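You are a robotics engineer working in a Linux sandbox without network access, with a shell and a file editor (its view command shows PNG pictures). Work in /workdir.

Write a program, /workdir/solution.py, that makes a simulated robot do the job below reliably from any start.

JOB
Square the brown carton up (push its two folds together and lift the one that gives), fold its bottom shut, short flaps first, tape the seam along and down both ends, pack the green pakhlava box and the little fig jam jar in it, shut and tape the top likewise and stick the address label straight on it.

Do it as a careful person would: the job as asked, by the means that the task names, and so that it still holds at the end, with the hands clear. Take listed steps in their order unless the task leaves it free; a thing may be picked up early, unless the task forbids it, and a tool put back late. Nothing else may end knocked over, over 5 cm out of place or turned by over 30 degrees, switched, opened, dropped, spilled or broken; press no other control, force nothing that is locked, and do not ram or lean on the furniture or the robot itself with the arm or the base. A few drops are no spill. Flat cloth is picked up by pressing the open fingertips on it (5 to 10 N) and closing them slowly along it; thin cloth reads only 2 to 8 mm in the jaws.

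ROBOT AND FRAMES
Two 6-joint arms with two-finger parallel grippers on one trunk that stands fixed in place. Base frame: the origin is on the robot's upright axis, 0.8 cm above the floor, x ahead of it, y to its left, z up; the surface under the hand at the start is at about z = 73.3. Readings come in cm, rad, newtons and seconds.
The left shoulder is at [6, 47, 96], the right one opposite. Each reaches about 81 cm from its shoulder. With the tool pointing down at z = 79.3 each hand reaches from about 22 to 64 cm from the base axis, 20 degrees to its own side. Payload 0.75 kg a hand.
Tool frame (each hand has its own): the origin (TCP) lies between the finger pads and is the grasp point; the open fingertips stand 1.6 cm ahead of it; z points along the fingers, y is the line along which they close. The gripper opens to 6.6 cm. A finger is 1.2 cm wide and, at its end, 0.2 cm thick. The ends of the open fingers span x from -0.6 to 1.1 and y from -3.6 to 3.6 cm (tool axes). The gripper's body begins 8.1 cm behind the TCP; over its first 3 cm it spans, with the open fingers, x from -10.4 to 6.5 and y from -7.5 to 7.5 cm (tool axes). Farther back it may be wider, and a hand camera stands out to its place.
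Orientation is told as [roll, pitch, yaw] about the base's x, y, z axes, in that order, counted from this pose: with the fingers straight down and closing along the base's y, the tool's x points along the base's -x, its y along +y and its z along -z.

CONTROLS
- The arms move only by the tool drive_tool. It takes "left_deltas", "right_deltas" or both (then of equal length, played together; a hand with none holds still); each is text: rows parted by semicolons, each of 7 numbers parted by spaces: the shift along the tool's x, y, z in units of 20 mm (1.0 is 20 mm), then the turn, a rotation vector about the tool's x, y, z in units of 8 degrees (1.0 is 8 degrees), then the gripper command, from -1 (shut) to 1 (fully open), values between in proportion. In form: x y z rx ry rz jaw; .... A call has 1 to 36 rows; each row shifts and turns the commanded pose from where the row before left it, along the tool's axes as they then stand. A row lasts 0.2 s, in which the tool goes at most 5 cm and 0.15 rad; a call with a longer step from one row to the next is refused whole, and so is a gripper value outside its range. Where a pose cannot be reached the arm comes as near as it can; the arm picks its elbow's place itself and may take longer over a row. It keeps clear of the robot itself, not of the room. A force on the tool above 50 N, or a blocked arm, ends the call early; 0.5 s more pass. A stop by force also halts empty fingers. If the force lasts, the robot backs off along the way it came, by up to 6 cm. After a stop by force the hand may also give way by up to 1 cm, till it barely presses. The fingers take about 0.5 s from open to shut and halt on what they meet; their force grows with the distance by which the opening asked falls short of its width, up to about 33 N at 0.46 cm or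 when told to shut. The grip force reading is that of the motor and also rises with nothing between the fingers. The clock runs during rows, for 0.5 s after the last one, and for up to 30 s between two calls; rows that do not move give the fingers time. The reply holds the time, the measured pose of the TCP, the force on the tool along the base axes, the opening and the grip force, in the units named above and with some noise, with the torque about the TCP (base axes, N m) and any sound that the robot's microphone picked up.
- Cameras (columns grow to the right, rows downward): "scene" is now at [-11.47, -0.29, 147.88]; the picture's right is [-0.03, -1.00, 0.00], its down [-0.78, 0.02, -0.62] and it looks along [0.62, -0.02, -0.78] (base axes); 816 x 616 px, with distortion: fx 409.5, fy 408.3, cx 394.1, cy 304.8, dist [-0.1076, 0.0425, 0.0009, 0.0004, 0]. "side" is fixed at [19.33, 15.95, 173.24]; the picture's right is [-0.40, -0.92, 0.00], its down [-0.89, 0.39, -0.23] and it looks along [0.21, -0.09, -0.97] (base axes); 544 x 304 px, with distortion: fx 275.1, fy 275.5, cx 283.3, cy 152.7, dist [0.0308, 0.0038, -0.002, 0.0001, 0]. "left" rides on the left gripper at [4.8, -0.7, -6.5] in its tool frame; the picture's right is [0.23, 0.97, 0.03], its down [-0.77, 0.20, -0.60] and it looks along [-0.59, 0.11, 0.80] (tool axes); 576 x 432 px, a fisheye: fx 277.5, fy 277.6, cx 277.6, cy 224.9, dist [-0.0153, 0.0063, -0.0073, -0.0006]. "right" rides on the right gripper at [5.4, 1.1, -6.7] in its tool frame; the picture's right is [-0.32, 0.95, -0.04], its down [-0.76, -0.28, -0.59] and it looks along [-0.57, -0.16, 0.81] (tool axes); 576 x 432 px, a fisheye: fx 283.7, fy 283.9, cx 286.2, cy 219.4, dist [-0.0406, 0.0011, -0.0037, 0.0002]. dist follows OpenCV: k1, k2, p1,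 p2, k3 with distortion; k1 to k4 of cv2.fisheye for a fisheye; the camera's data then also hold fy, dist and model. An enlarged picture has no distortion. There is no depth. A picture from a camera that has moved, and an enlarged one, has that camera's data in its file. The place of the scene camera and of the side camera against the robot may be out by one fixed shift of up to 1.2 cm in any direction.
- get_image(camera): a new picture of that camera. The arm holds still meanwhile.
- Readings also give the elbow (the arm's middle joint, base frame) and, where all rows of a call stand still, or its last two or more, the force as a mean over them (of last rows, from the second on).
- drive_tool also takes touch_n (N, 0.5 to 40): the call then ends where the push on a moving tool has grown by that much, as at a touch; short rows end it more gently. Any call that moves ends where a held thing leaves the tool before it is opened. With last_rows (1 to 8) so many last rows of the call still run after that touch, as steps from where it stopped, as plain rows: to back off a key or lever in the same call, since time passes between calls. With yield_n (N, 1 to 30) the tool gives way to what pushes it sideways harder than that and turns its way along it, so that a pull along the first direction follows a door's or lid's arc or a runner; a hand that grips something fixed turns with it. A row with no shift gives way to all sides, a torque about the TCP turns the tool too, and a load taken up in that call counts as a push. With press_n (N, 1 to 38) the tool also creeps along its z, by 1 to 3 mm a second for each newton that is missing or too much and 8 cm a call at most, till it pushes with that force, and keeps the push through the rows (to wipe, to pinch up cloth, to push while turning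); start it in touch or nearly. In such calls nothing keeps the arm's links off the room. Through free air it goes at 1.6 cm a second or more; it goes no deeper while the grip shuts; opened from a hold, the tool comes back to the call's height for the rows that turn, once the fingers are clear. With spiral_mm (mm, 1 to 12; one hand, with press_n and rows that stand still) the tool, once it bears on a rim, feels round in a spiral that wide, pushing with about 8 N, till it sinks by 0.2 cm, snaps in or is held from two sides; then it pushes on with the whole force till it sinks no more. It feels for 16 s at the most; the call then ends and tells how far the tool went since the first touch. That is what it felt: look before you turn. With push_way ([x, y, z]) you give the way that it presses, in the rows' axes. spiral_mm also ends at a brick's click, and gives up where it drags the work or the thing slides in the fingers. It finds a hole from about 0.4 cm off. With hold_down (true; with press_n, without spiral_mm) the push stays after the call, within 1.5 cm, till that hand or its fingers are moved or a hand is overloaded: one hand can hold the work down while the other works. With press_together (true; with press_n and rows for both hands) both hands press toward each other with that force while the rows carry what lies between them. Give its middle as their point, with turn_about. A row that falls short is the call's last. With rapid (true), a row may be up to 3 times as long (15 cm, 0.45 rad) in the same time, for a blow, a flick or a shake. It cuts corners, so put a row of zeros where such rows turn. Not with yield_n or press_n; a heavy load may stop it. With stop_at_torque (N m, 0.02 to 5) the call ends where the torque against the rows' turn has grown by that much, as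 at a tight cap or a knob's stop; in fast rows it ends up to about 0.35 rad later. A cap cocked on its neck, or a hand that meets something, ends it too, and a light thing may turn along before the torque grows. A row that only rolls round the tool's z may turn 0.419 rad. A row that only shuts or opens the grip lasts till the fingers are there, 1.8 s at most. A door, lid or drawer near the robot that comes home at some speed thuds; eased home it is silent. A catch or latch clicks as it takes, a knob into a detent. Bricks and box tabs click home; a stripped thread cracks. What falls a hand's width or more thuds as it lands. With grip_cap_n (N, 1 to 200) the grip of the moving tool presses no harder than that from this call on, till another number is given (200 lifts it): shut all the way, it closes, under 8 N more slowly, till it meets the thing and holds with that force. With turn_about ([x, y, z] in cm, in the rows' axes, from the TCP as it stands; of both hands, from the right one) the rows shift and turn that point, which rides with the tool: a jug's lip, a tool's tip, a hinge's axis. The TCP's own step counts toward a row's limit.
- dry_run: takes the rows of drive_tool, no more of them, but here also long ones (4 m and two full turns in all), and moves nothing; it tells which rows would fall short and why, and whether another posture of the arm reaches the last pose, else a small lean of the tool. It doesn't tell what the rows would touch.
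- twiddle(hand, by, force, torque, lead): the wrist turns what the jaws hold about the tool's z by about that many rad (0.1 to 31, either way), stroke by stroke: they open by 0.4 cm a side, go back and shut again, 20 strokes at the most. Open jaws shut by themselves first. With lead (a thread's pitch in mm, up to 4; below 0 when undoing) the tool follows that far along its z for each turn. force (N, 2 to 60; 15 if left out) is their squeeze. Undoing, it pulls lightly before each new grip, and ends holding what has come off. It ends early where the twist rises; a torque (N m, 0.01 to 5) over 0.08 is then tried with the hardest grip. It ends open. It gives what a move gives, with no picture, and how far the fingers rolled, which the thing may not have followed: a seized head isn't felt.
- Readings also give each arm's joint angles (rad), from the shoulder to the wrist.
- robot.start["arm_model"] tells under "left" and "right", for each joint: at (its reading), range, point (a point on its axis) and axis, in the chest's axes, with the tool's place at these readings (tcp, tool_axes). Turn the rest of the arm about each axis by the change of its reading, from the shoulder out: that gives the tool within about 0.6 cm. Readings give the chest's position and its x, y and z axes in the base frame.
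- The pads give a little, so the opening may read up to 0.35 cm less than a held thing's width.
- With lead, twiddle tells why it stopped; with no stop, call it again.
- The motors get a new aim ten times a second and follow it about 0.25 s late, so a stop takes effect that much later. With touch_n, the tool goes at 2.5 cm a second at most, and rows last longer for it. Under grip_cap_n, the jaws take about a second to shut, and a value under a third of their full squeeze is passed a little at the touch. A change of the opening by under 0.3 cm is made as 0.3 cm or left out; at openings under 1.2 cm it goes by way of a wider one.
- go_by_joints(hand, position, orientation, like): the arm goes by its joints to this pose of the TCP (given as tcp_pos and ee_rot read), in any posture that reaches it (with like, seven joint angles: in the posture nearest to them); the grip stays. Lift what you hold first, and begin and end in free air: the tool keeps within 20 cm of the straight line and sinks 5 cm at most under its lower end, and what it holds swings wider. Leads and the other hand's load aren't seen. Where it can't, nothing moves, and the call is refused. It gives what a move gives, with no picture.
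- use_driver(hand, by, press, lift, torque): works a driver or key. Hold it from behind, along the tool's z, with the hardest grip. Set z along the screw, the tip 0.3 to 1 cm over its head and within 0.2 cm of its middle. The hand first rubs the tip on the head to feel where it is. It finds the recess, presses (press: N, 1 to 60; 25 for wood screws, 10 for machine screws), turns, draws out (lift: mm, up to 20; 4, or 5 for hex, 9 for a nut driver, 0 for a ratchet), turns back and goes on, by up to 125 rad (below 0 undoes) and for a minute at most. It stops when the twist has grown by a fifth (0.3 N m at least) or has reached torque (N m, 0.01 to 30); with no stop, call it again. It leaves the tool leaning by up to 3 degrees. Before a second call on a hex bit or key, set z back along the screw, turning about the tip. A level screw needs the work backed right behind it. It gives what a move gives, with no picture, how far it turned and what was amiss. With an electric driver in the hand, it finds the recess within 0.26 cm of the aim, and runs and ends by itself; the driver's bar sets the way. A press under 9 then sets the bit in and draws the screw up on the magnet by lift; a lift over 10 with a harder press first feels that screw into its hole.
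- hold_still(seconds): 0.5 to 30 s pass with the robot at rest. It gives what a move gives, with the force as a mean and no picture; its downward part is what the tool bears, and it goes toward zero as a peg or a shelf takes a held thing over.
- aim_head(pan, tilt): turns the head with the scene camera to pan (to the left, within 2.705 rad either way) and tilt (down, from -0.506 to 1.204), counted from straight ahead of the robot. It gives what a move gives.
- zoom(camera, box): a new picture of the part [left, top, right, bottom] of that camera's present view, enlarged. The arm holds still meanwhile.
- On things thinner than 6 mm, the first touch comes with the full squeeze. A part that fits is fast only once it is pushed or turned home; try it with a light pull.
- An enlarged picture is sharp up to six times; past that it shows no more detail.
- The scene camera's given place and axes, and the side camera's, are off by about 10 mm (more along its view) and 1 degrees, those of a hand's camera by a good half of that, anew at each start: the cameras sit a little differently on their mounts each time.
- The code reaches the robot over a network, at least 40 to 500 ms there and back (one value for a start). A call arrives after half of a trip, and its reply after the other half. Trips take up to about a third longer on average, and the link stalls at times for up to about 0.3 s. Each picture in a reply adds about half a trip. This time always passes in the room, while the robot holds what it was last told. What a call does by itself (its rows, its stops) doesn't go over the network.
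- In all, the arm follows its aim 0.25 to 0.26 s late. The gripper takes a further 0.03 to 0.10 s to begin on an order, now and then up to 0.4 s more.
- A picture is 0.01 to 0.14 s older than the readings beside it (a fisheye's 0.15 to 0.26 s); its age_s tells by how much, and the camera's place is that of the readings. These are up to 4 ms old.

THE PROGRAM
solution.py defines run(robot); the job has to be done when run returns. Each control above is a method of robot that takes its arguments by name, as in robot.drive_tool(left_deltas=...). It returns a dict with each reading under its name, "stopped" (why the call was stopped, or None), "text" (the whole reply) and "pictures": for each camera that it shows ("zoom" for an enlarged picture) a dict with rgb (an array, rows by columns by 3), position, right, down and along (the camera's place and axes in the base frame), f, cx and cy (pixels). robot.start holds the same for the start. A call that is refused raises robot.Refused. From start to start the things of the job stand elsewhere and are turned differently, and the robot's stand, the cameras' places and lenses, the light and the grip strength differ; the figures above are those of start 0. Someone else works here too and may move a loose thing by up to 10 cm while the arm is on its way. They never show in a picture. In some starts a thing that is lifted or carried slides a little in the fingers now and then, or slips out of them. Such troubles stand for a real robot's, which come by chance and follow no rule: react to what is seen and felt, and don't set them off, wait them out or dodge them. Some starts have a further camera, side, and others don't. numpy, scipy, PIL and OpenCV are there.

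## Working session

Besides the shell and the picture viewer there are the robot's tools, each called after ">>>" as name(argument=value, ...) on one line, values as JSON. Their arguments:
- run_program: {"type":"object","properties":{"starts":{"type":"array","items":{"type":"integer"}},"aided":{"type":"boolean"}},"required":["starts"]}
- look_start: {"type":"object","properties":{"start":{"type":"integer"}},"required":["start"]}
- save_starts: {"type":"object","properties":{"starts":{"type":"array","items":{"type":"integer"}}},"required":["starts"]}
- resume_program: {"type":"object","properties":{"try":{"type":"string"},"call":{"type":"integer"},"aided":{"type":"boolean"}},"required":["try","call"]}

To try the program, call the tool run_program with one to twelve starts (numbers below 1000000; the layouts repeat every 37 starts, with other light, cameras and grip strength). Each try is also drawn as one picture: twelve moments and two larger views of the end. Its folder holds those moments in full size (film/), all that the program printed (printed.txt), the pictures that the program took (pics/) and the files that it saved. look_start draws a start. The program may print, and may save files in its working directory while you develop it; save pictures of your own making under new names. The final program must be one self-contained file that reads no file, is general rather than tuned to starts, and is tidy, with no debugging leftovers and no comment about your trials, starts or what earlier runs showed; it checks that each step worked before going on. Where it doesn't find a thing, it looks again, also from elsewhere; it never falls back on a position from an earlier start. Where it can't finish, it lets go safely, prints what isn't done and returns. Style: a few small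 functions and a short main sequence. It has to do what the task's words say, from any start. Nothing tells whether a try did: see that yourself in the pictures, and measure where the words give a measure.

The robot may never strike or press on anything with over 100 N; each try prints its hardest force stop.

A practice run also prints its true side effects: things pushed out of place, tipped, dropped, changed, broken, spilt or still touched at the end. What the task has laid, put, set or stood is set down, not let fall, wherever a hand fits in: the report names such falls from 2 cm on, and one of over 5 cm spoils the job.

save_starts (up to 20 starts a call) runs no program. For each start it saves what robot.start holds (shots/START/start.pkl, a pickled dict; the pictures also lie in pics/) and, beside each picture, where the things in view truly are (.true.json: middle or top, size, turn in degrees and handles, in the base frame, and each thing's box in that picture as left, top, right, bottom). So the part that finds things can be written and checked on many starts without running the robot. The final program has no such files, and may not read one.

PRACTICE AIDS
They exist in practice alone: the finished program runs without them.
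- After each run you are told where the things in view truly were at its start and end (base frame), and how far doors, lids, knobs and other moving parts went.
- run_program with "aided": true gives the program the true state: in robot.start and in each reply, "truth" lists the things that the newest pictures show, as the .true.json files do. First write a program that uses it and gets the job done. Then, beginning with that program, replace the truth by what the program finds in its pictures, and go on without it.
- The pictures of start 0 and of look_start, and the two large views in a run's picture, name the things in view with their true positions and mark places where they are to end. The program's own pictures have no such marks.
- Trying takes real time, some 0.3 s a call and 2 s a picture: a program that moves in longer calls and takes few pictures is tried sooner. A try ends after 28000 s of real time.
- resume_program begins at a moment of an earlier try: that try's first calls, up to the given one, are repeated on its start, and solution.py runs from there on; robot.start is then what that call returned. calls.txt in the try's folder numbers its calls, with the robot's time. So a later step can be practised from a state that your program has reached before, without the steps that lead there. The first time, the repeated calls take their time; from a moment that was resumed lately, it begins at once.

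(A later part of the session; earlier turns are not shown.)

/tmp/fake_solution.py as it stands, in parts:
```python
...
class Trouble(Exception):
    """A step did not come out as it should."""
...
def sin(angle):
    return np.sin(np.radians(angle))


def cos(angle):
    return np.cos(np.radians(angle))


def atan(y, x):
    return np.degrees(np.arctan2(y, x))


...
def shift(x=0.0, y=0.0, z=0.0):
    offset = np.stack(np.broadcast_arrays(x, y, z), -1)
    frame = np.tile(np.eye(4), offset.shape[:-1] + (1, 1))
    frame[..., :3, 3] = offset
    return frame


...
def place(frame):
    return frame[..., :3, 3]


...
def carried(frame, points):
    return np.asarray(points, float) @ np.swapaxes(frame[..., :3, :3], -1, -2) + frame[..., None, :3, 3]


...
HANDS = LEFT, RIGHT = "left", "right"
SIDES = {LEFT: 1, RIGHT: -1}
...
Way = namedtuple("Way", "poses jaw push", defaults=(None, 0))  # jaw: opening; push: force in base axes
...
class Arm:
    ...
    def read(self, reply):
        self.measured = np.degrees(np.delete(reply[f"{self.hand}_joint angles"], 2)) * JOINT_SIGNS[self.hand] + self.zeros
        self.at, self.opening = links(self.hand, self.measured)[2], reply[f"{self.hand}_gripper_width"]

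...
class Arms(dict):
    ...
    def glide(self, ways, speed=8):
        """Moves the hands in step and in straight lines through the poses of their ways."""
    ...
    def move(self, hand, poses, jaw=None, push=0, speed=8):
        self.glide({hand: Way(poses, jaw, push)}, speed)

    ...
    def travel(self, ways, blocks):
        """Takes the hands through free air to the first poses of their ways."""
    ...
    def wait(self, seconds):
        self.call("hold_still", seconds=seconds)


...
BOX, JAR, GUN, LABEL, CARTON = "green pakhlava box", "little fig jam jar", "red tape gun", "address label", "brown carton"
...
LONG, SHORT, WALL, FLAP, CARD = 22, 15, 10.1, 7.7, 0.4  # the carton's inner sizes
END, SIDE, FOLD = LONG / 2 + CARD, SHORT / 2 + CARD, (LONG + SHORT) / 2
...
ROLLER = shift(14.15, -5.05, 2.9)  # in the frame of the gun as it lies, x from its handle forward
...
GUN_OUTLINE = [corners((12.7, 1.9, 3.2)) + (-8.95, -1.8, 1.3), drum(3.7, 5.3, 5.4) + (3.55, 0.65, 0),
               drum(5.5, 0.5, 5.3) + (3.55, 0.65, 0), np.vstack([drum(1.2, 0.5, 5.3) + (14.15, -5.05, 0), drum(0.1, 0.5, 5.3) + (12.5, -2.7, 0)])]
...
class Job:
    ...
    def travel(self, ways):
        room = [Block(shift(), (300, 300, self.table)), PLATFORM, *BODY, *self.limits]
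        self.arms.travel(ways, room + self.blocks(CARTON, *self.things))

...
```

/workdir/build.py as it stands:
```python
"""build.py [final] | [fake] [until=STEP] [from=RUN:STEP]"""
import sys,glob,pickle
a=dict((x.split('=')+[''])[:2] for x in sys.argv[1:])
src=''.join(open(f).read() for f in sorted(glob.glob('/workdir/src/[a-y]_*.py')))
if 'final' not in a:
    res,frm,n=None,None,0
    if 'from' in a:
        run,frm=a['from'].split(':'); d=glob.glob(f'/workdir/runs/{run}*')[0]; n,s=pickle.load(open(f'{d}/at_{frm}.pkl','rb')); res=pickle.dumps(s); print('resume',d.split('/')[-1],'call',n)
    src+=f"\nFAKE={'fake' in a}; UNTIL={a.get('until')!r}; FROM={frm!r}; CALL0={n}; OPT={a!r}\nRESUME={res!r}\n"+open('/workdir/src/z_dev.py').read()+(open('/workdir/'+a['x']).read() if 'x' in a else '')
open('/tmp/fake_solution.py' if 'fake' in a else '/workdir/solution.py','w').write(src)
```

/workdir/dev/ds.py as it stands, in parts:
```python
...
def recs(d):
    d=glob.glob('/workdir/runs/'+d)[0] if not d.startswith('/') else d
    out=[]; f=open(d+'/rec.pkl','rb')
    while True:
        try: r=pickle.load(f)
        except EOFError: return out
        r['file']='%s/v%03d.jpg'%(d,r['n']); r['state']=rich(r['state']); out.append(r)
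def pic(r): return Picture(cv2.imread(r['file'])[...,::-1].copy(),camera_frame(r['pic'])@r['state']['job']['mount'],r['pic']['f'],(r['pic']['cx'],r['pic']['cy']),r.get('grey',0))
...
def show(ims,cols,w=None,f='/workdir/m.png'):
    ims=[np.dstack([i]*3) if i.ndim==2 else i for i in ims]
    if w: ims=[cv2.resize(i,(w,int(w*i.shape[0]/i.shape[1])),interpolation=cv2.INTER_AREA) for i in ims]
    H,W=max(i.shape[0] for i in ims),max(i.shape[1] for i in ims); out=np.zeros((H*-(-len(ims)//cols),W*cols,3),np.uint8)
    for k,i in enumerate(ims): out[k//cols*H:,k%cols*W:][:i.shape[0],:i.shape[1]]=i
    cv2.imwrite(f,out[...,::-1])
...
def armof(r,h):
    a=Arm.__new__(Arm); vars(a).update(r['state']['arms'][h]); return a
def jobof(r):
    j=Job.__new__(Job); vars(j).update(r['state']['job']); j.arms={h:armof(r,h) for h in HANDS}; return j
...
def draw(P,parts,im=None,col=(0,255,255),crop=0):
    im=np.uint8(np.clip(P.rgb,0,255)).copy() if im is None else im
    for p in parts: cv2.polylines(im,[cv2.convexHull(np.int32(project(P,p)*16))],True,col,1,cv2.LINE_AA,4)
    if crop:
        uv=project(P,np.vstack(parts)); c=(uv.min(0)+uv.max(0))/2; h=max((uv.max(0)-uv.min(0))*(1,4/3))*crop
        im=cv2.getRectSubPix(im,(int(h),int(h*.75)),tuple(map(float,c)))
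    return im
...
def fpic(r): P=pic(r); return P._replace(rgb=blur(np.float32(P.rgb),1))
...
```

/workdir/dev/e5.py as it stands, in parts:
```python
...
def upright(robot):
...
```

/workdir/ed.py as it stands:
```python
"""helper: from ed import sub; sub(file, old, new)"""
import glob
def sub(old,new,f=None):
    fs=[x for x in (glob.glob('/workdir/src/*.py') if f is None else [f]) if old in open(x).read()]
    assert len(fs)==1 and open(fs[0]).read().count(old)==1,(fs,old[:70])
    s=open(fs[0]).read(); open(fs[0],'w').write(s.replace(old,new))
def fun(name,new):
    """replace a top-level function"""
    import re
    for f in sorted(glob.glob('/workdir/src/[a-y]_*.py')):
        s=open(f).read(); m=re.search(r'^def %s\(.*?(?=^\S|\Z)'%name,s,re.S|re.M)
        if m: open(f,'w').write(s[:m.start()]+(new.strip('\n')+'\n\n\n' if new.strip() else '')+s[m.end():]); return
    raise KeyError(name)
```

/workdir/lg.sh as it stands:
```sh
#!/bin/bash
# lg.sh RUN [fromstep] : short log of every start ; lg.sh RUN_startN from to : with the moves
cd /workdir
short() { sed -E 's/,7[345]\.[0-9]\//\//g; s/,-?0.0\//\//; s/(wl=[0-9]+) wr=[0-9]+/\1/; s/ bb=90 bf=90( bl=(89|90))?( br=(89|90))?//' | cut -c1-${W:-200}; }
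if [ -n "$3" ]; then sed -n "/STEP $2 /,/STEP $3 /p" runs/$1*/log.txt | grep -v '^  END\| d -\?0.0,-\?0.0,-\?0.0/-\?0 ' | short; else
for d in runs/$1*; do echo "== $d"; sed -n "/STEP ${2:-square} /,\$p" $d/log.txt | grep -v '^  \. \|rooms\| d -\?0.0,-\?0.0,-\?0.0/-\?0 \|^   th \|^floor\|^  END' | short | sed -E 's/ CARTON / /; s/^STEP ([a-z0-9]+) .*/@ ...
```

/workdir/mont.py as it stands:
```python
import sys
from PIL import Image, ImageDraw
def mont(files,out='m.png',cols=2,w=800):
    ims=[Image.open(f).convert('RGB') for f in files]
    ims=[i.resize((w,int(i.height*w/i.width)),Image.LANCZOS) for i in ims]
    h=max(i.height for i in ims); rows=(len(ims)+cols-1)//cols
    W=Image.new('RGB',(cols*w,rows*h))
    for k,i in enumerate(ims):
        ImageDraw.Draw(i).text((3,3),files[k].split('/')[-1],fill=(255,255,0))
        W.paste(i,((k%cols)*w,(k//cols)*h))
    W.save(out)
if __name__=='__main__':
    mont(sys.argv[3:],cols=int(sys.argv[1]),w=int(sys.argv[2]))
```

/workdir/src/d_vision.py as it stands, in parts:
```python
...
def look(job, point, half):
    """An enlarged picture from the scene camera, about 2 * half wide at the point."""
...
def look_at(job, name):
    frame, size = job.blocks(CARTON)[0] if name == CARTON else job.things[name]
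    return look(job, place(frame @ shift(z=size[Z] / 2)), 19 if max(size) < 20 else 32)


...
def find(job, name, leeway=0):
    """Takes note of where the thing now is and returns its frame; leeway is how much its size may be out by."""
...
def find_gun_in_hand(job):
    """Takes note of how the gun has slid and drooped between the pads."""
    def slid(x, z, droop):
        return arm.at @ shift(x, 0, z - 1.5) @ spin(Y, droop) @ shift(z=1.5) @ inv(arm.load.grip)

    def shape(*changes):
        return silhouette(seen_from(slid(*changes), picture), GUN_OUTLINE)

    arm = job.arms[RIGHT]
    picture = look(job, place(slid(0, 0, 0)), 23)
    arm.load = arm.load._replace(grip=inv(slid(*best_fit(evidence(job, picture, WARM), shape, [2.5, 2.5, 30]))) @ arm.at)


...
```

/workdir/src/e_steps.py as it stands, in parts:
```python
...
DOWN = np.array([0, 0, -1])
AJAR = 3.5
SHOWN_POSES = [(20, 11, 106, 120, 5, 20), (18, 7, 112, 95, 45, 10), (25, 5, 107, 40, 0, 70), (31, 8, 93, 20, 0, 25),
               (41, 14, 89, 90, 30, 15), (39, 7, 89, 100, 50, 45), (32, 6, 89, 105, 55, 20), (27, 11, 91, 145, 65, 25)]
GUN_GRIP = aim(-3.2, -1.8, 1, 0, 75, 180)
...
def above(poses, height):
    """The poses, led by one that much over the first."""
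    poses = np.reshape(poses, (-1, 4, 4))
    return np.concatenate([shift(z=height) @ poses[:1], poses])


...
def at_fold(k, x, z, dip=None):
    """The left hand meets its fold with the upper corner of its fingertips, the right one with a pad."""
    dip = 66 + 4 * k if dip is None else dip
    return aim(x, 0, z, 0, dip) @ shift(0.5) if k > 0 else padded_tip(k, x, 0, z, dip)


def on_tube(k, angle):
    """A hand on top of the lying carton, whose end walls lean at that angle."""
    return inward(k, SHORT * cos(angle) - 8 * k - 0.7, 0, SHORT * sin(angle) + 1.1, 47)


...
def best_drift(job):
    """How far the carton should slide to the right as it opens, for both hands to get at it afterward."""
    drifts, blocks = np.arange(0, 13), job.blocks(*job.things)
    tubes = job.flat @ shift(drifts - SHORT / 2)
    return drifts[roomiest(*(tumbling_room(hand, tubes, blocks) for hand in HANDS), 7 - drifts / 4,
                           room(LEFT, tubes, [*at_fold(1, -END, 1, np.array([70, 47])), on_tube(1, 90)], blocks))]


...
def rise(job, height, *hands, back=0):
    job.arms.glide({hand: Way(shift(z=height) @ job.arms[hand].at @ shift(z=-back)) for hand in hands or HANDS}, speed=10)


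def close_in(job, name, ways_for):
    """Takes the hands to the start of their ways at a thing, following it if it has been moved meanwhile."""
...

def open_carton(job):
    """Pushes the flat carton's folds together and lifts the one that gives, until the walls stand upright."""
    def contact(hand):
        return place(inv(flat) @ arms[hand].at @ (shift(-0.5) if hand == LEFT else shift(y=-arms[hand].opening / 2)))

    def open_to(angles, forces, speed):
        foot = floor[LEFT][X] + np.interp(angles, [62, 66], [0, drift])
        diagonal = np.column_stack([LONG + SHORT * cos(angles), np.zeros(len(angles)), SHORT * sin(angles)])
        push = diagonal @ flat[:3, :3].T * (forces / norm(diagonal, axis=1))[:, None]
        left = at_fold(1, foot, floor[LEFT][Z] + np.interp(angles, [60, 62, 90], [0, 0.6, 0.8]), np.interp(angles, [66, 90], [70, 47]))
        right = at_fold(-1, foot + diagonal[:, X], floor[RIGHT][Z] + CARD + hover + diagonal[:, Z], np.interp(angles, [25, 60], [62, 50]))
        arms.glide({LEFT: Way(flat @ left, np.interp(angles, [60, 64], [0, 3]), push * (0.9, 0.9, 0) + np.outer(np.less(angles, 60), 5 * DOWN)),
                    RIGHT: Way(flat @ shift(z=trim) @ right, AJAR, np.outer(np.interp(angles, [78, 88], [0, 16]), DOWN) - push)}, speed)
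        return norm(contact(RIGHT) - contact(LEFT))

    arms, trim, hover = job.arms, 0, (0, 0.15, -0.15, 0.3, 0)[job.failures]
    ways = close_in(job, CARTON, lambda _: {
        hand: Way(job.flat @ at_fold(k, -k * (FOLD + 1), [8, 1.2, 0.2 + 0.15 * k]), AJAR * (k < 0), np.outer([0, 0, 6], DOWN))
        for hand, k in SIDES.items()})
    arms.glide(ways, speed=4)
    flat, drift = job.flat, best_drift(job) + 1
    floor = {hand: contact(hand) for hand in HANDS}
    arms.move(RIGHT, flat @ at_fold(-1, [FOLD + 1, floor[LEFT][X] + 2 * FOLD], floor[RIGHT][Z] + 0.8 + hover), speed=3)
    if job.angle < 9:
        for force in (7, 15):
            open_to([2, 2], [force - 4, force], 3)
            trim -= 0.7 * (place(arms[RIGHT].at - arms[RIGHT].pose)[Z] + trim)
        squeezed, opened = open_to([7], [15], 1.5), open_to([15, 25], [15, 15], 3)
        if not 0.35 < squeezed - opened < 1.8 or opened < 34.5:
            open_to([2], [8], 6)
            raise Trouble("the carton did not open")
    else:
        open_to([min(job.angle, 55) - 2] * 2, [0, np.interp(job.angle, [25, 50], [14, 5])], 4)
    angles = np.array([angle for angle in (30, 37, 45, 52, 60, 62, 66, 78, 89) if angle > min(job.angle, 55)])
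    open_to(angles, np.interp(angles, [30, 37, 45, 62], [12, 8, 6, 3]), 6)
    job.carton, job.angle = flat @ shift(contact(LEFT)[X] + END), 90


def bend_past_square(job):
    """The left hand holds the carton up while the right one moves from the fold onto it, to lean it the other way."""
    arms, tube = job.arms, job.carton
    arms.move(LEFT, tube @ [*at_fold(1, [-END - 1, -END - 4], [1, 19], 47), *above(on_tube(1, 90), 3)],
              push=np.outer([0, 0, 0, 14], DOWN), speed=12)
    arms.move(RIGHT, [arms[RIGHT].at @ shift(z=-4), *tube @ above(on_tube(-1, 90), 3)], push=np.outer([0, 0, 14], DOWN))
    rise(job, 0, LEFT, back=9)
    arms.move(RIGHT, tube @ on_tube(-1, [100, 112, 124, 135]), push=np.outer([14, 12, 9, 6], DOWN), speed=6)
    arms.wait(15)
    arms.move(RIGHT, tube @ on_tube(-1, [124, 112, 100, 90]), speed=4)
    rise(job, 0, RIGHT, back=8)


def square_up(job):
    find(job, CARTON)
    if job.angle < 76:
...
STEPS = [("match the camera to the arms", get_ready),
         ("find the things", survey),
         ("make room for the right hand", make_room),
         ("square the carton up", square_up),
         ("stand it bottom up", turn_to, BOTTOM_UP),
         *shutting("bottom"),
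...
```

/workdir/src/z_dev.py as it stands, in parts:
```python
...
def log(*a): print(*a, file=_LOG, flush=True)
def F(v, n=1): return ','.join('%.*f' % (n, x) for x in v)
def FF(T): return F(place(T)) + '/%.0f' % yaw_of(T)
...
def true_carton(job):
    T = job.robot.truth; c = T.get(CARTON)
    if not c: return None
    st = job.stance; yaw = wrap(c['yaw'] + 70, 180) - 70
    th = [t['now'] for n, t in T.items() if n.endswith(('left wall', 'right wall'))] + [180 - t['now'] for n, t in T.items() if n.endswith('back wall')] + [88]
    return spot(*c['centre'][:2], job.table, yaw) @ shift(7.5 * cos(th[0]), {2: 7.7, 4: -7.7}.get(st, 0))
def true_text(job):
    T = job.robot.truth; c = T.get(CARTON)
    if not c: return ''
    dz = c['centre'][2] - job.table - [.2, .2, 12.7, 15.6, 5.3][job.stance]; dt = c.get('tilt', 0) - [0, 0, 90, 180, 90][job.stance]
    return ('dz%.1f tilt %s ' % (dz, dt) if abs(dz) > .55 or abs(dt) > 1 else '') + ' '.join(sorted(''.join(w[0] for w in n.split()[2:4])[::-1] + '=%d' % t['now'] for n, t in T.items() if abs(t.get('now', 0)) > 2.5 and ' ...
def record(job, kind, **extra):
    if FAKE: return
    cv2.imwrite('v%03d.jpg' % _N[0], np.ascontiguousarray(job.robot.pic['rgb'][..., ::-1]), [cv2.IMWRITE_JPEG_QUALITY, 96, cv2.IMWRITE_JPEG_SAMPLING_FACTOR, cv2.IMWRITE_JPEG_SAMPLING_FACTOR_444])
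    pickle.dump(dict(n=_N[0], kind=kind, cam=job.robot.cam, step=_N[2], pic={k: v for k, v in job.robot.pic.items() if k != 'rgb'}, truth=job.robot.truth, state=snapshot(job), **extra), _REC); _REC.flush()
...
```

```bash
cd /workdir && W=150 ./lg.sh 093_start44 square xx | grep -v 'chord\|rise\|travel' | head -50
```

```text
STEP square 66 t=134
      70 0.1,1.2/0 
  . 72 open_carton:1074 l e=-0.3,0.1,-0.1 r1 F=-3,4,17 w0.0 r e=0.1,0.0,-0.2 r0 F=1,-1,7 w3.5
      73 0.1,1.2/0 
  rooms best_drift 10 3.1,2.8,4.5,5.9
  . 74 open_carton:1077 r e=0.1,-0.1,-0.1 r0 F=-4,-2,2 w3.5
      75 -1.0,1.2/0 
  . 76 open_to:1066 l e=-0.3,-0.0,0.0 r0 F=-4,12,20 w0.0 r e=-0.1,0.2,-0.1 r1 F=3,-5,-4 w3.6
      77 -1.1,1.0/-1 
  . 78 open_to:1066 l e=-0.2,-0.1,0.1 r0 F=-10,23,22 w0.0 r e=-0.2,0.3,0.0 r1 F=5,-12,-6 w3.7
      79 -1.1,1.0/-1 
  . 80 open_to:1066 l e=-0.2,-0.1,0.1 r0 F=-10,22,21 w0.0 r e=-0.1,0.3,0.2 r1 F=9,-12,-6 w3.7
      81 -1.2,1.0/-1 wl=7
  . 82 open_to:1066 l e=-0.2,-0.1,0.1 r0 F=-11,23,20 w0.0 r e=-0.3,0.3,0.2 r1 F=0,-13,-3 w3.7
      83 -1.8,1.0/-1 wl=26
  . 84 open_to:1066 l e=0.2,0.3,-0.4 r1 F=6,-5,-6 w3.0 r e=0.3,-0.1,-0.1 r1 F=-0,-4,16 w3.3
      85 2.4,0.9/1 wl=90
  . 86 bend_past_square:1096 l e=-1.2,0.8,-2.8 r4 F=1,-2,4 w3.0 heard: thud
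      87 3.3,0.1/1 wl=34
  . 88 bend_past_square:1098 r e=-0.3,-0.7,-1.6 r2 F=2,0,4 w3.5
      89 3.3,0.1/1 wl=34
      91 3.3,0.1/1 wl=34
  . 92 bend_past_square:1100 r e=-0.3,-0.4,-0.9 r1 F=-6,-5,3 w3.5
      93 3.3,0.1/1 wl=34
  . 94 bend_past_square:1101
      95 3.3,0.1/1 wl=34
  . 96 bend_past_square:1102 r e=0.1,0.1,-0.1 r0 F=9,4,-4 w3.5
      97 3.3,0.1/1 wl=34
      99 3.3,0.1/1 wl=34
  100 SEE carton s q1.33 40.6,-16.3/-81 d 3.5,-0.6/2 v 31 err -0.7,-0.2/0.3 wl=34
RETRY the carton did not stay square
      102 -0.1,0.7/-0 wl=34
      104 -0.1,0.7/-0 wl=34
  105 SEE carton s q1.31 40.6,-16.3/-81 d -0.0,-0.1/-0 v 32 err -0.7,-0.2/-0.1 wl=34
      108 -0.0,0.8/-0 wl=34
  109 SEE carton s q1.31 40.5,-16.2/-80 d -0.1,-0.0/0 v 32 err -0.8,-0.1/0.5 wl=34
  . 110 open_carton:1074 l e=-0.4,0.1,-0.0 r1 F=-4,6,15 w0.0 r e=-0.3,-0.2,-0.2 r1 F=-4,-1,8 w3.4
      111 0.0,0.8/-1 wl=34
  rooms best_drift 3 3.5,2.9,6.2,6.5
  . 112 open_carton:1077 r e=0.1,-0.3,0.0 r0 F=8,-1,-5 w3.5
      113 -1.2,0.8/-1 wl=34
  . 114 open_to:1066 l e=-1.3,-1.4,0.2 r2 F=-1,1,-0 w0.0 r e=-1.2,2.4,0.2 r3 F=6,1,-5 w3.5
      115 -3.2,-0.2/0 wl=67
  . 116 open_to:1066 l e=0.7,0.7,-0.3 r1 F=5,2,-6 w3.0 r e=0.9,-2.1,-0.8 r3 F=1,-11,4 w3.4
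      117 -2.3,1.2/-1 dz2.5 tilt 12 wl=77
  . 118 bend_past_square:1096 l e=-1.2,0.9,-2.8 r4 F=0,0,3 w3.0
      119 -5.9,0.1/0 wl=36
  . 120 bend_past_square:1098 r e=-0.3,-0.5,-1.4 r2 F=2,-0,4 w3.5
      121 -5.9,0.1/0 wl=36
      123 -5.9,0.1/0 wl=36
```

```bash
cd /workdir && D=runs/093_start44; python3 mont.py 3 460 $D/v083.jpg $D/v085.jpg $D/v087.jpg $D/v113.jpg $D/v115.jpg $D/v117.jpg
```

```text
(no output)
```

View /workdir/m.png

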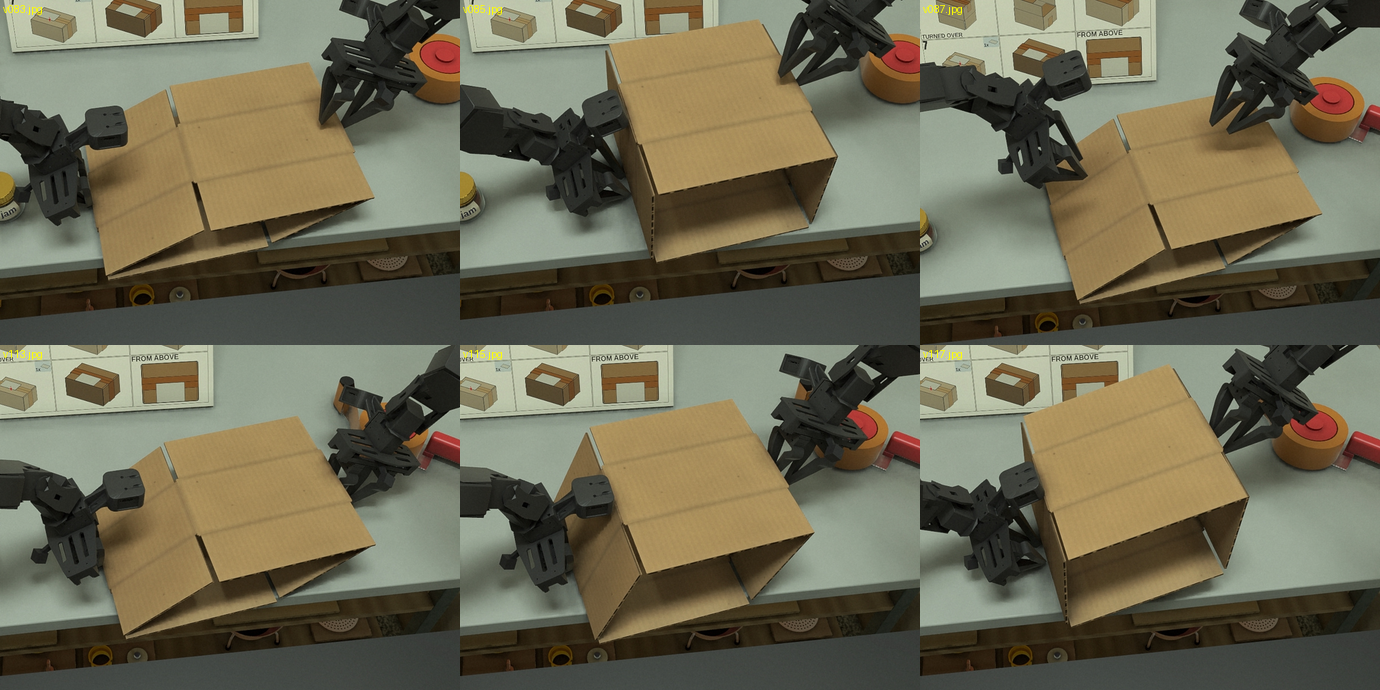

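```bash
cd /workdir && cat > dev/x4.py <<'EOF'

def _x(job):
    arms = job.arms
    def see(tag):
        look(job, place(arms[RIGHT].at), 7); record(job, 'trace'); look_at(job, CARTON); record(job, 'trace')
        log(tag, _N[0], FF(inv(tube) @ true_carton(job)), true_text(job), 'rtip', F(place(inv(tube) @ arms[RIGHT].at @ shift(y=-arms[RIGHT].opening / 2))))
    find(job, CARTON); open_carton(job); tube = job.carton
    see('open')
    P = tube @ [*at_fold(1, [-END - 1, -END - 4], [1, 19], 47), *above(on_tube(1, 90), 3)]
    for p, f in zip(P, [0, 0, 0, 14]):
        arms.move(LEFT, p, push=f * DOWN, speed=12); see('left')
STEPS[3] = ('x', _x)
EOF
python3 build.py from=092_start44:square until=t1 x=dev/x4.py
```

```text
resume 092_start44 call 65
```

>>> resume_program(try="092_start44", call=65, aided=true)

```text
start 44: the program ran to its end; ended at 186 s after 27 calls; force stops 0; side effects: none; picture: runs/094_start44/film.png
truly, at the start (base frame, cm): brown carton middle [40.5, -2.8, 73.3], turned -82.0 degrees; green pakhlava box middle [43.0, 35.0, 74.8], turned -2.0 degrees; brown carton inside top [36.1, -3.4, 81.0], turned -82.0 degrees; little fig jam jar middle [39.4, 21.6, 75.8], turned -87.0 degrees; address label middle [59.7, 35.5, 80.6], turned -117.0 degrees; brown carton left bottom flap middle [31.6, -0.4, 74.0], turned to 0.0 degrees (shut 90.0, open 0.0); brown carton front bottom flap middle [31.7, -3.9, 73.3], turned to 0.0 degrees (shut 90.0, open 0.0); label feeder middle [62.0, 34.3, 76.9], turned -117.0 degrees; brown carton left wall middle [40.0, 0.7, 74.0], turned to 2.0 degrees (shut 90.0, open 0.0); brown carton back bottom flap middle [33.7, -18.8, 74.2], turned to 0.0 degrees (shut 90.0, open 0.0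); brown carton left top flap middle [48.5, 1.9, 74.0], turned to 0.0 degrees (shut 90.0, open 0.0); brown carton back wall middle [42.5, -17.6, 74.2], turned to 178.0 degrees (shut 90.0, open 0.0); brown carton front top flap middle [49.3, -1.6, 73.3], turned to 0.0 degrees (shut 90.0, open 0.0); brown carton back top flap middle [51.3, -16.4, 74.2], turned to 0.0 degrees (shut 90.0, open 0.0)
truly, at the end (base frame, cm): brown carton middle [40.1, -3.9, 73.3], turned -82.0 degrees; green pakhlava box middle [43.0, 35.0, 74.8], turned -2.0 degrees; brown carton inside top [35.7, -4.5, 81.0], turned -82.0 degrees; little fig jam jar middle [39.4, 21.6, 75.8], turned -87.0 degrees; address label middle [59.7, 35.5, 80.6], turned -117.0 degrees; brown carton left wall middle [39.4, 1.0, 77.9], turned to 34.8 degrees (shut 90.0, open 0.0); brown carton back wall middle [41.8, -16.1, 82.3], turned to 145.2 degrees (shut 90.0, open 0.0); brown carton right wall middle [42.5, -21.0, 77.6], turned to 34.8 degrees (shut 90.0, open 0.0); brown carton left bottom flap middle [31.0, -0.1, 77.9], turned to 0.0 degrees (shut 90.0, open 0.0); brown carton left top flap middle [47.8, 2.2, 77.9], turned to 0.0 degrees (shut 90.0, open 0.0); brown carton back top flap middle [50.6, -14.8, 82.3], turned to 0.0 degrees (shut 90.0, open 0.0); brown carton back bottom flap middle [33.0, -17.3, 82.3], turned to 0.0 degrees (shut 90.0, open 0.0); brown carton right bottom flap middle [34.1, -22.1, 77.6], turned to -0.0 degrees (shut 90.0, open 0.0); brown carton front bottom flap middle [31.3, -5.1, 73.3], turned to 0.0 degrees (shut 90.0, open 0.0); brown carton front top flap middle [48.9, -2.6, 73.3], turned to 0.1 degrees (shut 90.0, open 0.0); red tape gun middle [54.9, -49.5, 76.0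], turned 50.0 degrees
truly, parts that move: brown carton left bottom flap turns from 90 (shut) to 0 (open) degrees: 0 at the start, 0 to 0 on the way, 0 at the end; brown carton front bottom flap turns from 90 (shut) to 0 (open) degrees: 0 at the start, 0 to 0 on the way, 0 at the end; brown carton left wall turns from 90 (shut) to 0 (open) degrees: 2 at the start, 2 to 89.8 on the way, 34.8 at the end; brown carton back bottom flap turns from 90 (shut) to 0 (open) degrees: 0 at the start, 0 to 0 on the way, 0 at the end; brown carton left top flap turns from 90 (shut) to 0 (open) degrees: 0 at the start, 0 to 0 on the way, 0 at the end; brown carton back wall turns from 90 (shut) to 0 (open) degrees: 178 at the start, 90.2 to 178 on the way, 145.2 at the end; brown carton front top flap turns from 90 (shut) to 0 (open) degrees: 0 at the start, 0 to 0.1 on the way, 0.1 at the end; brown carton back top flap turns from 90 (shut) to 0 (open) degrees: 0 at the start, 0 to 0 on the way, 0 at the end
```

```bash
cd /workdir && W=150 ./lg.sh 094_start44 square xx | sed -n '/^open/,$p'; cat > /tmp/l.py <<'EOF'
exec(open('/workdir/dev/ds.py').read())
ims=[pic(r).rgb for r in [r for r in recs('094_start44') if r['kind']=='trace'][0:6:2]]
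H=[r for r in recs('092_start38') if r['kind'].startswith('held')]
for r in H[:3]:
    a=armof(r,'right'); ims.append(draw(pic(r),[carried(a.at@inv(a.load.grip),p) for p in GUN_OUTLINE],crop=1.4))
show(ims,3,450)
EOF
python3 /tmp/l.py
```

```text
open 79 -0.0,0.9/1 wl=89 rtip 11.3,0.2,15.2
  . 80 _x:1653 l e=0.2,0.2,-0.2 r1 F=7,-6,-7 w3.1
left 82 -0.5,0.8/1 wl=85 rtip 11.1,0.1,15.1
  . 83 _x:1653 l e=0.1,0.1,-0.2 r0 F=-0,-0,-6 w3.1
left 85 -2.8,0.6/0 wl=34 rtip 11.0,-0.3,14.3
  . 86 _x:1653 l e=-0.1,-0.1,-0.0 r0 F=-8,7,-1 w3.1
left 88 -2.8,0.6/0 wl=34 rtip 11.0,-0.3,14.3
  . 89 _x:1653 l e=-1.2,0.9,-3.2 r4 F=-0,1,2 w3.1
left 91 -2.8,0.6/0 wl=34 rtip 11.0,-0.3,14.3
STEP t1 91 t=184
DONE 91 t=184
```

View /workdir/m.png

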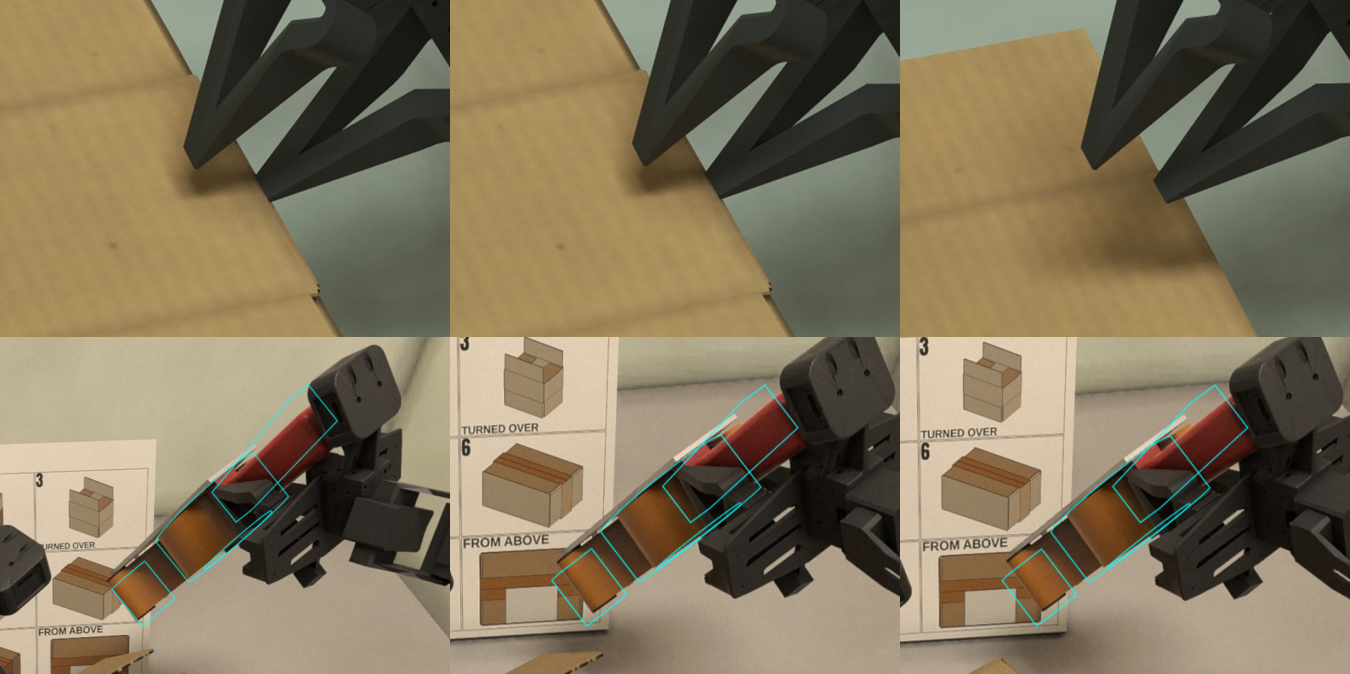

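```bash
cd /workdir && cat > /tmp/e.py <<'EOF'
from ed import *
sub("shape, [2.5, 2.5, 30])","shape, [3, 2.5, 50])")
sub("AJAR = 3.5\n","AJAR = 3.5\nPOISED = 98  # the lean of the end walls at which a push from above just holds them against their spring\n")
sub("[*at_fold(1, -END, 1, np.array([70, 47])), on_tube(1, 90)]","[*at_fold(1, -END, [1, 3.5], np.array([70, 35])), on_tube(1, POISED)]")
fun("open_carton",'''
def open_carton(job):
    """Pushes the flat carton's folds together and lifts the one that gives, until the walls are past upright."""
    def contact(hand):
        return place(inv(flat) @ arms[hand].at @ (shift(-0.5) if hand == LEFT else shift(y=-arms[hand].opening / 2)))

    def at_lifted_fold(foot, angles):
        slope = np.maximum(angles, 59)
        return flat @ at_fold(-1, foot + LONG + SHORT * cos(angles) - overlap * cos(slope),
                              floor[RIGHT][Z] + CARD + hover + SHORT * sin(angles) - overlap * sin(slope), np.interp(angles, [25, 60], [62, 50]))

    def open_to(angles, forces, speed):
        foot = floor[LEFT][X] + np.interp(angles, [62, 66], [0, drift])
        diagonal = np.column_stack([LONG + SHORT * cos(angles), np.zeros(len(angles)), SHORT * sin(angles)])
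        push = diagonal @ flat[:3, :3].T * (forces / norm(diagonal, axis=1))[:, None]
        height = np.interp(angles, [60, 62, 80, POISED], [0, 0.6, 0.8, 3.2])
        left = at_fold(1, foot + height * cos(angles), floor[LEFT][Z] + height, np.interp(angles, [66, POISED], [70, 35]))
        arms.glide({LEFT: Way(flat @ left, np.interp(angles, [60, 64], [0, 3]), push * (0.9, 0.9, 0) + np.outer(np.less(angles, 60), 5 * DOWN)),
                    RIGHT: Way(shift(z=trim) @ at_lifted_fold(foot, angles), AJAR, np.outer(np.interp(angles, [80, 92], [0, 16]), DOWN) - push)}, speed)
        return norm(contact(RIGHT) - contact(LEFT))

    arms, trim, hover = job.arms, 0, (0, 0.15, -0.15, 0.3, 0)[job.failures]
    ways = close_in(job, CARTON, lambda _: {
        hand: Way(job.flat @ at_fold(k, -k * (FOLD + 1), [8, 1.2, 0.2 + 0.15 * k]), AJAR * (k < 0), np.outer([0, 0, 6], DOWN))
        for hand, k in SIDES.items()})
    flat, drift = job.flat, best_drift(job) + 1
    if job.angle < 9:
        arms.glide(ways, speed=4)
        floor, overlap = {hand: contact(hand) for hand in HANDS}, 0
        arms.move(RIGHT, flat @ at_fold(-1, [FOLD + 1, floor[LEFT][X] + 2 * FOLD], floor[RIGHT][Z] + 0.8 + hover), speed=3)
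        for force in (7, 15):
            open_to([2, 2], [force - 4, force], 3)
            trim -= 0.7 * (place(arms[RIGHT].at - arms[RIGHT].pose)[Z] + trim)
        squeezed, opened = open_to([7], [15], 1.5), open_to([15, 25], [15, 15], 3)
        if not 0.35 < squeezed - opened < 1.8 or opened < 34.5:
            open_to([2], [8], 6)
            raise Trouble("the carton did not open")
        open_to([30, 37, 45, 52, 60], [12, 8, 6, 5, 3], 6)
    else:  # the fold is up already, so a finger can reach under it
        arms.glide({LEFT: ways[LEFT]}, speed=4)
        floor, overlap, angle = dict.fromkeys(HANDS, contact(LEFT)), 1.7, min(job.angle + 2, 60)
        job.travel({RIGHT: Way(above(at_lifted_fold(floor[LEFT][X] + 3, angle), 4))})
        open_to(np.linspace(angle, 60, 5), 3, 4)
    open_to([62, 66, 80, 92, POISED], 3, 6)
    job.carton, job.angle = flat @ shift(contact(LEFT)[X] + END + 0.5), 90
''')
fun("bend_past_square",'''
def bend_past_square(job):
    """The left hand holds the carton up while the right one moves from the fold onto it, to lean it the other way."""
    arms, tube = job.arms, job.carton
    arms.move(LEFT, tube @ [*at_fold(1, [-END - 2, -END - 6], [4.5, 19], np.array([35, 40])), *above(on_tube(1, POISED), 3)],
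              push=np.outer([0, 0, 0, 14], DOWN), speed=12)
    if place(arms[LEFT].at - arms[LEFT].pose)[Z] < -1.5:
        raise Trouble("the carton fell back")
    arms.move(RIGHT, [arms[RIGHT].at @ shift(z=-5), *tube @ above(on_tube(-1, POISED), 3)], push=np.outer([0, 0, 14], DOWN))
    rise(job, 0, LEFT, back=9)
    arms.move(RIGHT, tube @ on_tube(-1, [112, 124, 135]), push=np.outer([12, 9, 6], DOWN), speed=6)
    arms.wait(15)
    arms.move(RIGHT, tube @ on_tube(-1, [124, 112, 100, 90]), speed=4)
    rise(job, 0, RIGHT, back=8)
''')
EOF
PYTHONPATH=. python3 /tmp/e.py; cat > /tmp/l.py <<'EOF'
exec(open('/workdir/dev/ds.py').read())
ims=[]
for d in ('092_start38','092_start41','088_start1'):
  for r in [r for r in recs(d) if r['kind'].startswith('held')]:
    j=jobof(r); a=j.arms['right']; old=a.load.grip; a.load=a.load._replace(grip=GUN_GRIP); P=fpic(r)._replace(grey=j.grey)
    look=lambda *x: P
    find_gun_in_hand(j); g=a.load.grip
    print(d[-3:],F(place(old)),'%.0f'%atan(-old[2,2],old[0,2]),'->',F(place(g)),'%.0f'%atan(-g[2,2],g[0,2]),'roller moved',F(place(inv(g)@ROLLER-inv(old)@ROLLER)))
    if len(ims)<3: ims.append(draw(pic(r),[carried(a.at@inv(g),p) for p in GUN_OUTLINE],crop=1.4))
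show(ims,3,400)
EOF
python3 /tmp/l.py
```

```text
t38 -3.0,-1.8,1.3 45 -> -3.3,-1.8,1.0 41 roller moved -0.3,-0.0,1.0
t38 -5.7,-1.8,1.4 45 -> -5.4,-1.8,1.0 41 roller moved -0.8,0.0,0.4
t38 -5.5,-1.8,1.5 45 -> -5.3,-1.8,1.0 41 roller moved -0.7,0.0,0.5
t38 -4.9,-1.8,1.3 45 -> -4.8,-1.8,0.9 42 roller moved -0.5,-0.0,0.4
t38 -4.9,-1.8,1.4 45 -> -4.1,-1.8,1.1 41 roller moved -1.1,0.0,0.2
t38 -3.8,-1.8,1.4 45 -> -3.4,-1.8,1.1 41 roller moved -1.0,-0.0,0.5
t41 -3.8,-1.8,0.8 73 -> -3.8,-1.8,0.8 73 roller moved -0.0,0.0,0.1
t41 -4.0,-1.8,0.9 72 -> -4.1,-1.8,1.0 72 roller moved 0.1,-0.0,0.1
rt1 -3.7,-1.8,1.0 69 -> -3.6,-1.8,0.9 69 roller moved -0.1,-0.0,-0.0
rt1 -3.4,-1.8,0.9 65 -> -3.3,-1.8,0.9 65 roller moved -0.0,0.0,-0.0
rt1 -2.8,-1.8,0.8 51 -> -2.7,-1.8,0.8 51 roller moved -0.0,-0.0,-0.0
rt1 -3.7,-1.8,0.8 62 -> -3.7,-1.8,0.8 62 roller moved -0.0,-0.0,0.0
rt1 -3.5,-1.8,1.2 66 -> -3.5,-1.8,1.2 66 roller moved -0.0,0.0,-0.0
```

View /workdir/m.png

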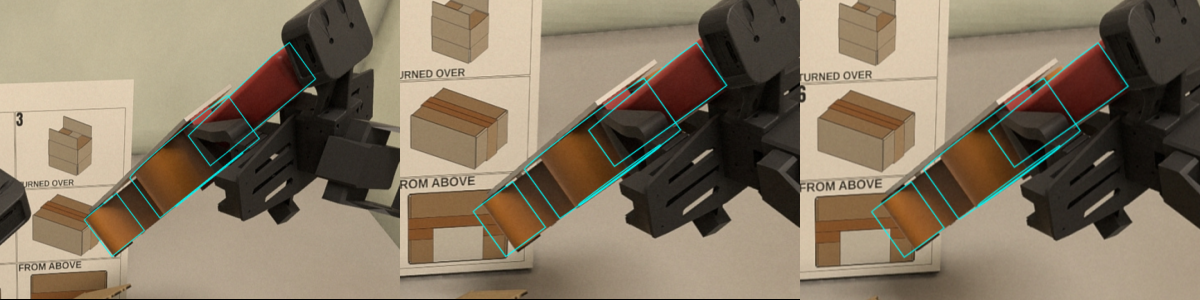

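```bash
cd /workdir && W=175 ./lg.sh 092_start38 ttape label | grep -v 'travel\|rise\|settle' | sed -E 's/l e=.* r e=/r e=/' | awk '/roller/{printf " %s\n",$2; next} /roll:/{printf "%s",$0; next} /TAPE/{printf "T%s:%s ",$2,$3; next} /grip|RETRY|SEE carton|SEE gun/{print}' | sed -E 's/roll:[0-9]+ r //; s/ w2.2//; s/heard: //; s/, /,/g; s/tb=.*//' | head -75; cat dev/tp2.py | head -20
```

```text
  313 SEE carton s q1.40 43.2,-15.4/-59 d -0.1,0.1/-0 v 90 err 0.2,0.3/0.3 
  . 318 grip:424 r e=0.1,-0.1,0.0 r1 F=-8,0,2
  320 SEE carton s q1.35 43.2,-15.3/-59 d -0.1,0.0/0 v 90 err 0.2,0.4/0.3 
  gun: grip -5.7,-1.8,1.4 dip 45
  . 326 e=-0.3,0.2,-0.3 r1 F=13,-1,-5 11.9,-0.4,-4.3
  . 327 e=-1.1,1.9,0.2 r6 F=-1,-0,-9 rip 8.0,-0.0,-0.6
  . 328 e=-0.6,0.4,-1.3 r3 F=-6,-6,-7 snap 1.9,-0.8,-0.0
  . 330 e=-1.0,0.8,-1.2 r6 F=-1,-14,-3 rip,rip,rip,rip -13.3,-0.1,-3.1
  . 331 e=2.1,-1.1,0.1 r3 F=0,-1,-2 -10.9,0.3,-2.9
  . 332 e=2.1,-1.3,-0.0 r4 F=-1,1,-1 -10.5,-0.0,-4.9
  . 333 e=1.3,-1.4,-0.7 r3 F=-1,4,-9 w2.3 -10.6,-0.4,-5.3
  . 334 e=1.1,-1.4,-0.3 r4 F=1,18,-5 w2.3 snap -10.4,-0.5,-4.9
  . 335 e=0.0,0.0,-0.2 r1 F=7,11,0 w2.3 -0.7,-0.1,6.4
  . 339 grip:424 r e=-0.1,-0.1,-0.1 r0 F=1,0,2 w5.0
  341 SEE gun s q1.02 55.9,-45.2/-24 d 0.3,-0.0/1 v 100,100 err 0.3,0.5/0.9 
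  343 SEE carton s q1.51 42.9,-15.1/-59 d -0.4,-0.2/0 v 90 err 0.1,0.3/0.3 
T-8:0.21 T0:0.20 T8:-0.00 RETRY the tape does not cover the seam
  348 SEE carton s q1.46 42.8,-15.0/-58 d -0.0,-0.0/1 v 90 err 0.0,0.3/1.5 
  351 SEE gun s q0.89 55.9,-45.1/-24 d -0.1,0.0/0 v 100,100 err 0.3,0.6/0.9 
  . 353 grip:424 r e=0.3,-0.1,0.0 r1 F=-1,-0,2
  355 SEE carton s q1.49 42.9,-15.1/-58 d 0.0,0.0/-1 v 90 err 0.1,0.3/0.8 
  357 SEE carton s q1.29 42.9,-14.9/-59 d -0.1,0.1/-1 v 90 err 0.1,0.5/0.0 
  gun: grip -5.5,-1.8,1.5 dip 45
  . 361 e=-0.2,-0.0,-0.3 r1 F=12,-1,-5 12.1,-0.3,-4.3
  . 362 e=-1.1,1.9,0.1 r6 F=2,0,-8 rip,rip 8.1,-0.1,-0.5
  . 363 e=-0.7,0.5,-1.3 r4 F=-5,-8,-6 snap 1.9,-0.8,-0.0
  . 365 e=-0.9,0.7,-0.9 r7 F=-0,-1,-1 w2.3 rip,rip,rip,rip,rip -13.1,-0.1,-2.8
  . 366 e=2.0,-1.0,0.2 r3 F=1,-4,-0 w2.3 -10.9,0.3,-2.8
  . 367 e=1.6,-1.1,-0.2 r3 F=-1,-11,-0 w2.3 -10.8,-0.2,-4.9
  . 368 e=1.1,-1.4,-0.7 r3 F=-1,5,-10 w2.3 -10.6,-0.6,-5.3
  . 369 e=1.2,-1.4,-0.3 r4 F=2,20,-5 w2.4 snap -10.3,-0.5,-4.9
  . 370 e=0.1,0.0,-0.3 r1 F=7,11,-1 -0.5,0.0,6.4
  . 374 grip:424 r e=0.0,-0.0,-0.1 r0 F=3,1,3 w5.0
  376 SEE gun s q1.01 55.9,-45.0/-24 d 0.3,0.2/1 v 100,100 err 0.2,0.6/1.1 
  378 SEE carton s q1.43 42.6,-14.4/-57 d -0.6,-0.1/2 v 90 err 0.3,0.3/0.6 
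T-8:0.21 T0:0.20 T8:-0.00 RETRY the tape does not cover the seam
  383 SEE carton s q1.45 42.5,-14.4/-57 d -0.0,-0.0/1 v 90 err 0.2,0.3/1.4 
  384 SEE gun s q1.14 55.9,-45.0/-24 d -0.1,-0.0/-0 v 100,100 err 0.2,0.6/0.9 
  386 SEE gun s q0.88 55.9,-44.9/-24 d 0.0,0.1/1 v 100,100 err 0.2,0.7/1.4 
  . 388 grip:424 r e=-0.1,-0.1,-0.2 r1 F=-9,-1,2
  390 SEE carton s q1.48 42.4,-14.4/-57 d -0.0,-0.1/-1 v 90 err 0.2,0.3/0.8 
  392 SEE carton s q1.23 42.5,-14.3/-57 d -0.1,0.1/-0 v 90 err 0.2,0.4/0.7 
  gun: grip -4.9,-1.8,1.3 dip 45
  . 396 e=-0.3,0.1,-0.4 r1 F=13,1,-6 12.0,0.4,-4.4
  . 397 e=-0.6,0.6,-0.3 r2 F=5,-4,-9 w2.4 rip 10.7,0.3,-1.4
  . 398 e=-0.6,0.5,-1.2 r3 F=-5,-8,-4 rip,rip,rip 2.0,0.2,0.0
  . 400 e=-1.3,1.0,-1.1 r7 F=-1,-12,-3 w2.3 rip,rip,rip -13.5,0.8,-2.8
  . 401 e=1.7,-1.0,0.1 r3 F=0,-1,-2 w2.3 -11.2,0.8,-2.9
  . 402 e=1.4,-1.0,-0.1 r3 F=-2,-7,-0 w2.3 -11.1,0.5,-4.8
  . 403 e=1.3,-1.2,-0.6 r3 F=0,15,-7 w2.3 -10.8,0.5,-5.2
  . 404 e=1.0,-1.3,-0.3 r3 F=1,19,-6 w2.4 snap -10.6,0.3,-4.9
  . 405 e=-0.0,0.0,-0.3 r0 F=7,11,-2 w2.3 -0.5,0.7,6.4
  . 409 grip:424 r e=0.1,-0.1,-0.1 r0 F=0,-1,3 w5.0
  411 SEE gun s q0.95 56.1,-45.1/-24 d 0.5,0.1/1 v 100,100 err 0.2,0.6/0.5 
  413 SEE carton s q1.46 42.3,-14.1/-56 d -0.3,-0.0/1 v 90 err 0.1,0.3/0.7 
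T-8:0.22 T0:0.20 T8:0.21 T-11:0.01 RETRY the tape does not run down both ends
  419 SEE carton s q1.44 42.4,-14.1/-57 d 0.0,0.1/-0 v 90 err 0.2,0.3/0.3 
  420 SEE gun s q1.03 56.2,-45.1/-23 d 0.1,0.0/0 v 100,100 err 0.3,0.6/0.6 
  422 SEE gun s q0.96 56.2,-45.1/-23 d -0.1,-0.0/-0 v 100,100 err 0.3,0.6/0.6 
  . 424 grip:424 r e=0.4,-0.0,0.1 r1 F=-1,-1,0
  428 SEE carton s q1.22 42.3,-13.9/-57 d -0.2,-0.0/-0 v 90 err 0.2,0.5/-0.1 
  gun: grip -4.9,-1.8,1.4 dip 45
  . 432 e=-0.4,0.1,-0.3 r1 F=13,-0,-5 12.0,-1.4,-4.3
  . 433 e=-0.7,0.9,0.0 r3 F=3,-4,-8 w2.4 rip,rip 10.0,-1.1,-0.9
  . 434 e=-0.6,0.4,-1.3 r3 F=-4,-7,-4 rip 2.1,-1.6,-0.0
  . 436 e=-1.1,0.9,-1.0 r6 F=-1,-12,-2 w2.3 rip,rip,rip,rip -13.2,-0.8,-2.9
  . 437 e=1.9,-1.0,0.0 r3 F=-0,-4,-1 w2.3 -11.1,-0.6,-3.0
  . 438 e=1.5,-1.0,-0.1 r3 F=-1,-5,-0 w2.3 -11.1,-0.9,-4.9
  . 439 e=1.3,-1.2,-0.3 r3 F=1,20,-7 w2.3 -10.7,-1.1,-5.0
  . 440 e=1.0,-1.3,-0.1 r3 F=0,17,-5 w2.4 snap -10.5,-1.3,-4.8
  . 441 e=0.0,-0.0,-0.3 r1 F=6,11,-1 -0.5,-0.8,6.3
  . 445 grip:424 r e=0.2,-0.2,-0.1 r0 F=3,-0,2 w5.0
  447 SEE gun s q1.00 56.2,-45.0/-23 d 0.5,0.3/1 v 100,100 err 0.3,0.5/0.6 
  449 SEE carton s q1.47 42.1,-13.8/-56 d -0.2,-0.1/1 v 90 err 0.1,0.3/0.8 
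T-8:0.21 T0:0.20 T8:0.21 T-11:0.00 RETRY the tape does not run down both ends
exec(open('/workdir/dev/ds.py').read())
ims=[]
for run in sys.argv[1:]:
  for d in sorted(glob.glob('/workdir/runs/'+run+'*')):
    rs=[r for r in recs(d) if r['kind']=='tape']
    for r in rs:
        if r['cam']!='scene': continue
    # all pictures taken in check_tape: the zoom right after a carton find in a tape step
    log=open(d+'/log.txt').read().split('\n'); R=recs(d); last=None
    for i,l in enumerate(log):
        w=l.split()
        if len(w)>2 and w[1]=='SEE' and w[2]=='carton': last=int(w[0])
        if l.startswith('  TAPE -8'):
            r=[r for r in R if r['n']==last][-1]; j=jobof(r); j.carton=r['result'][1]; p=pic(r)
            top=rectify(p,j.rim@shift(z=.3),2*END,11,14); end=rectify(p,j.rim@shift(-END,0,-4.5)@spin(Y,-90),9.6,11,14)
            im=np.ascontiguousarray(np.hstack([end,top])); cv2.putText(im,d.split('start')[1]+' '+r['step'],(2,14),0,.5,(255,255,0),1); ims.append(im)
show(ims,3)
```

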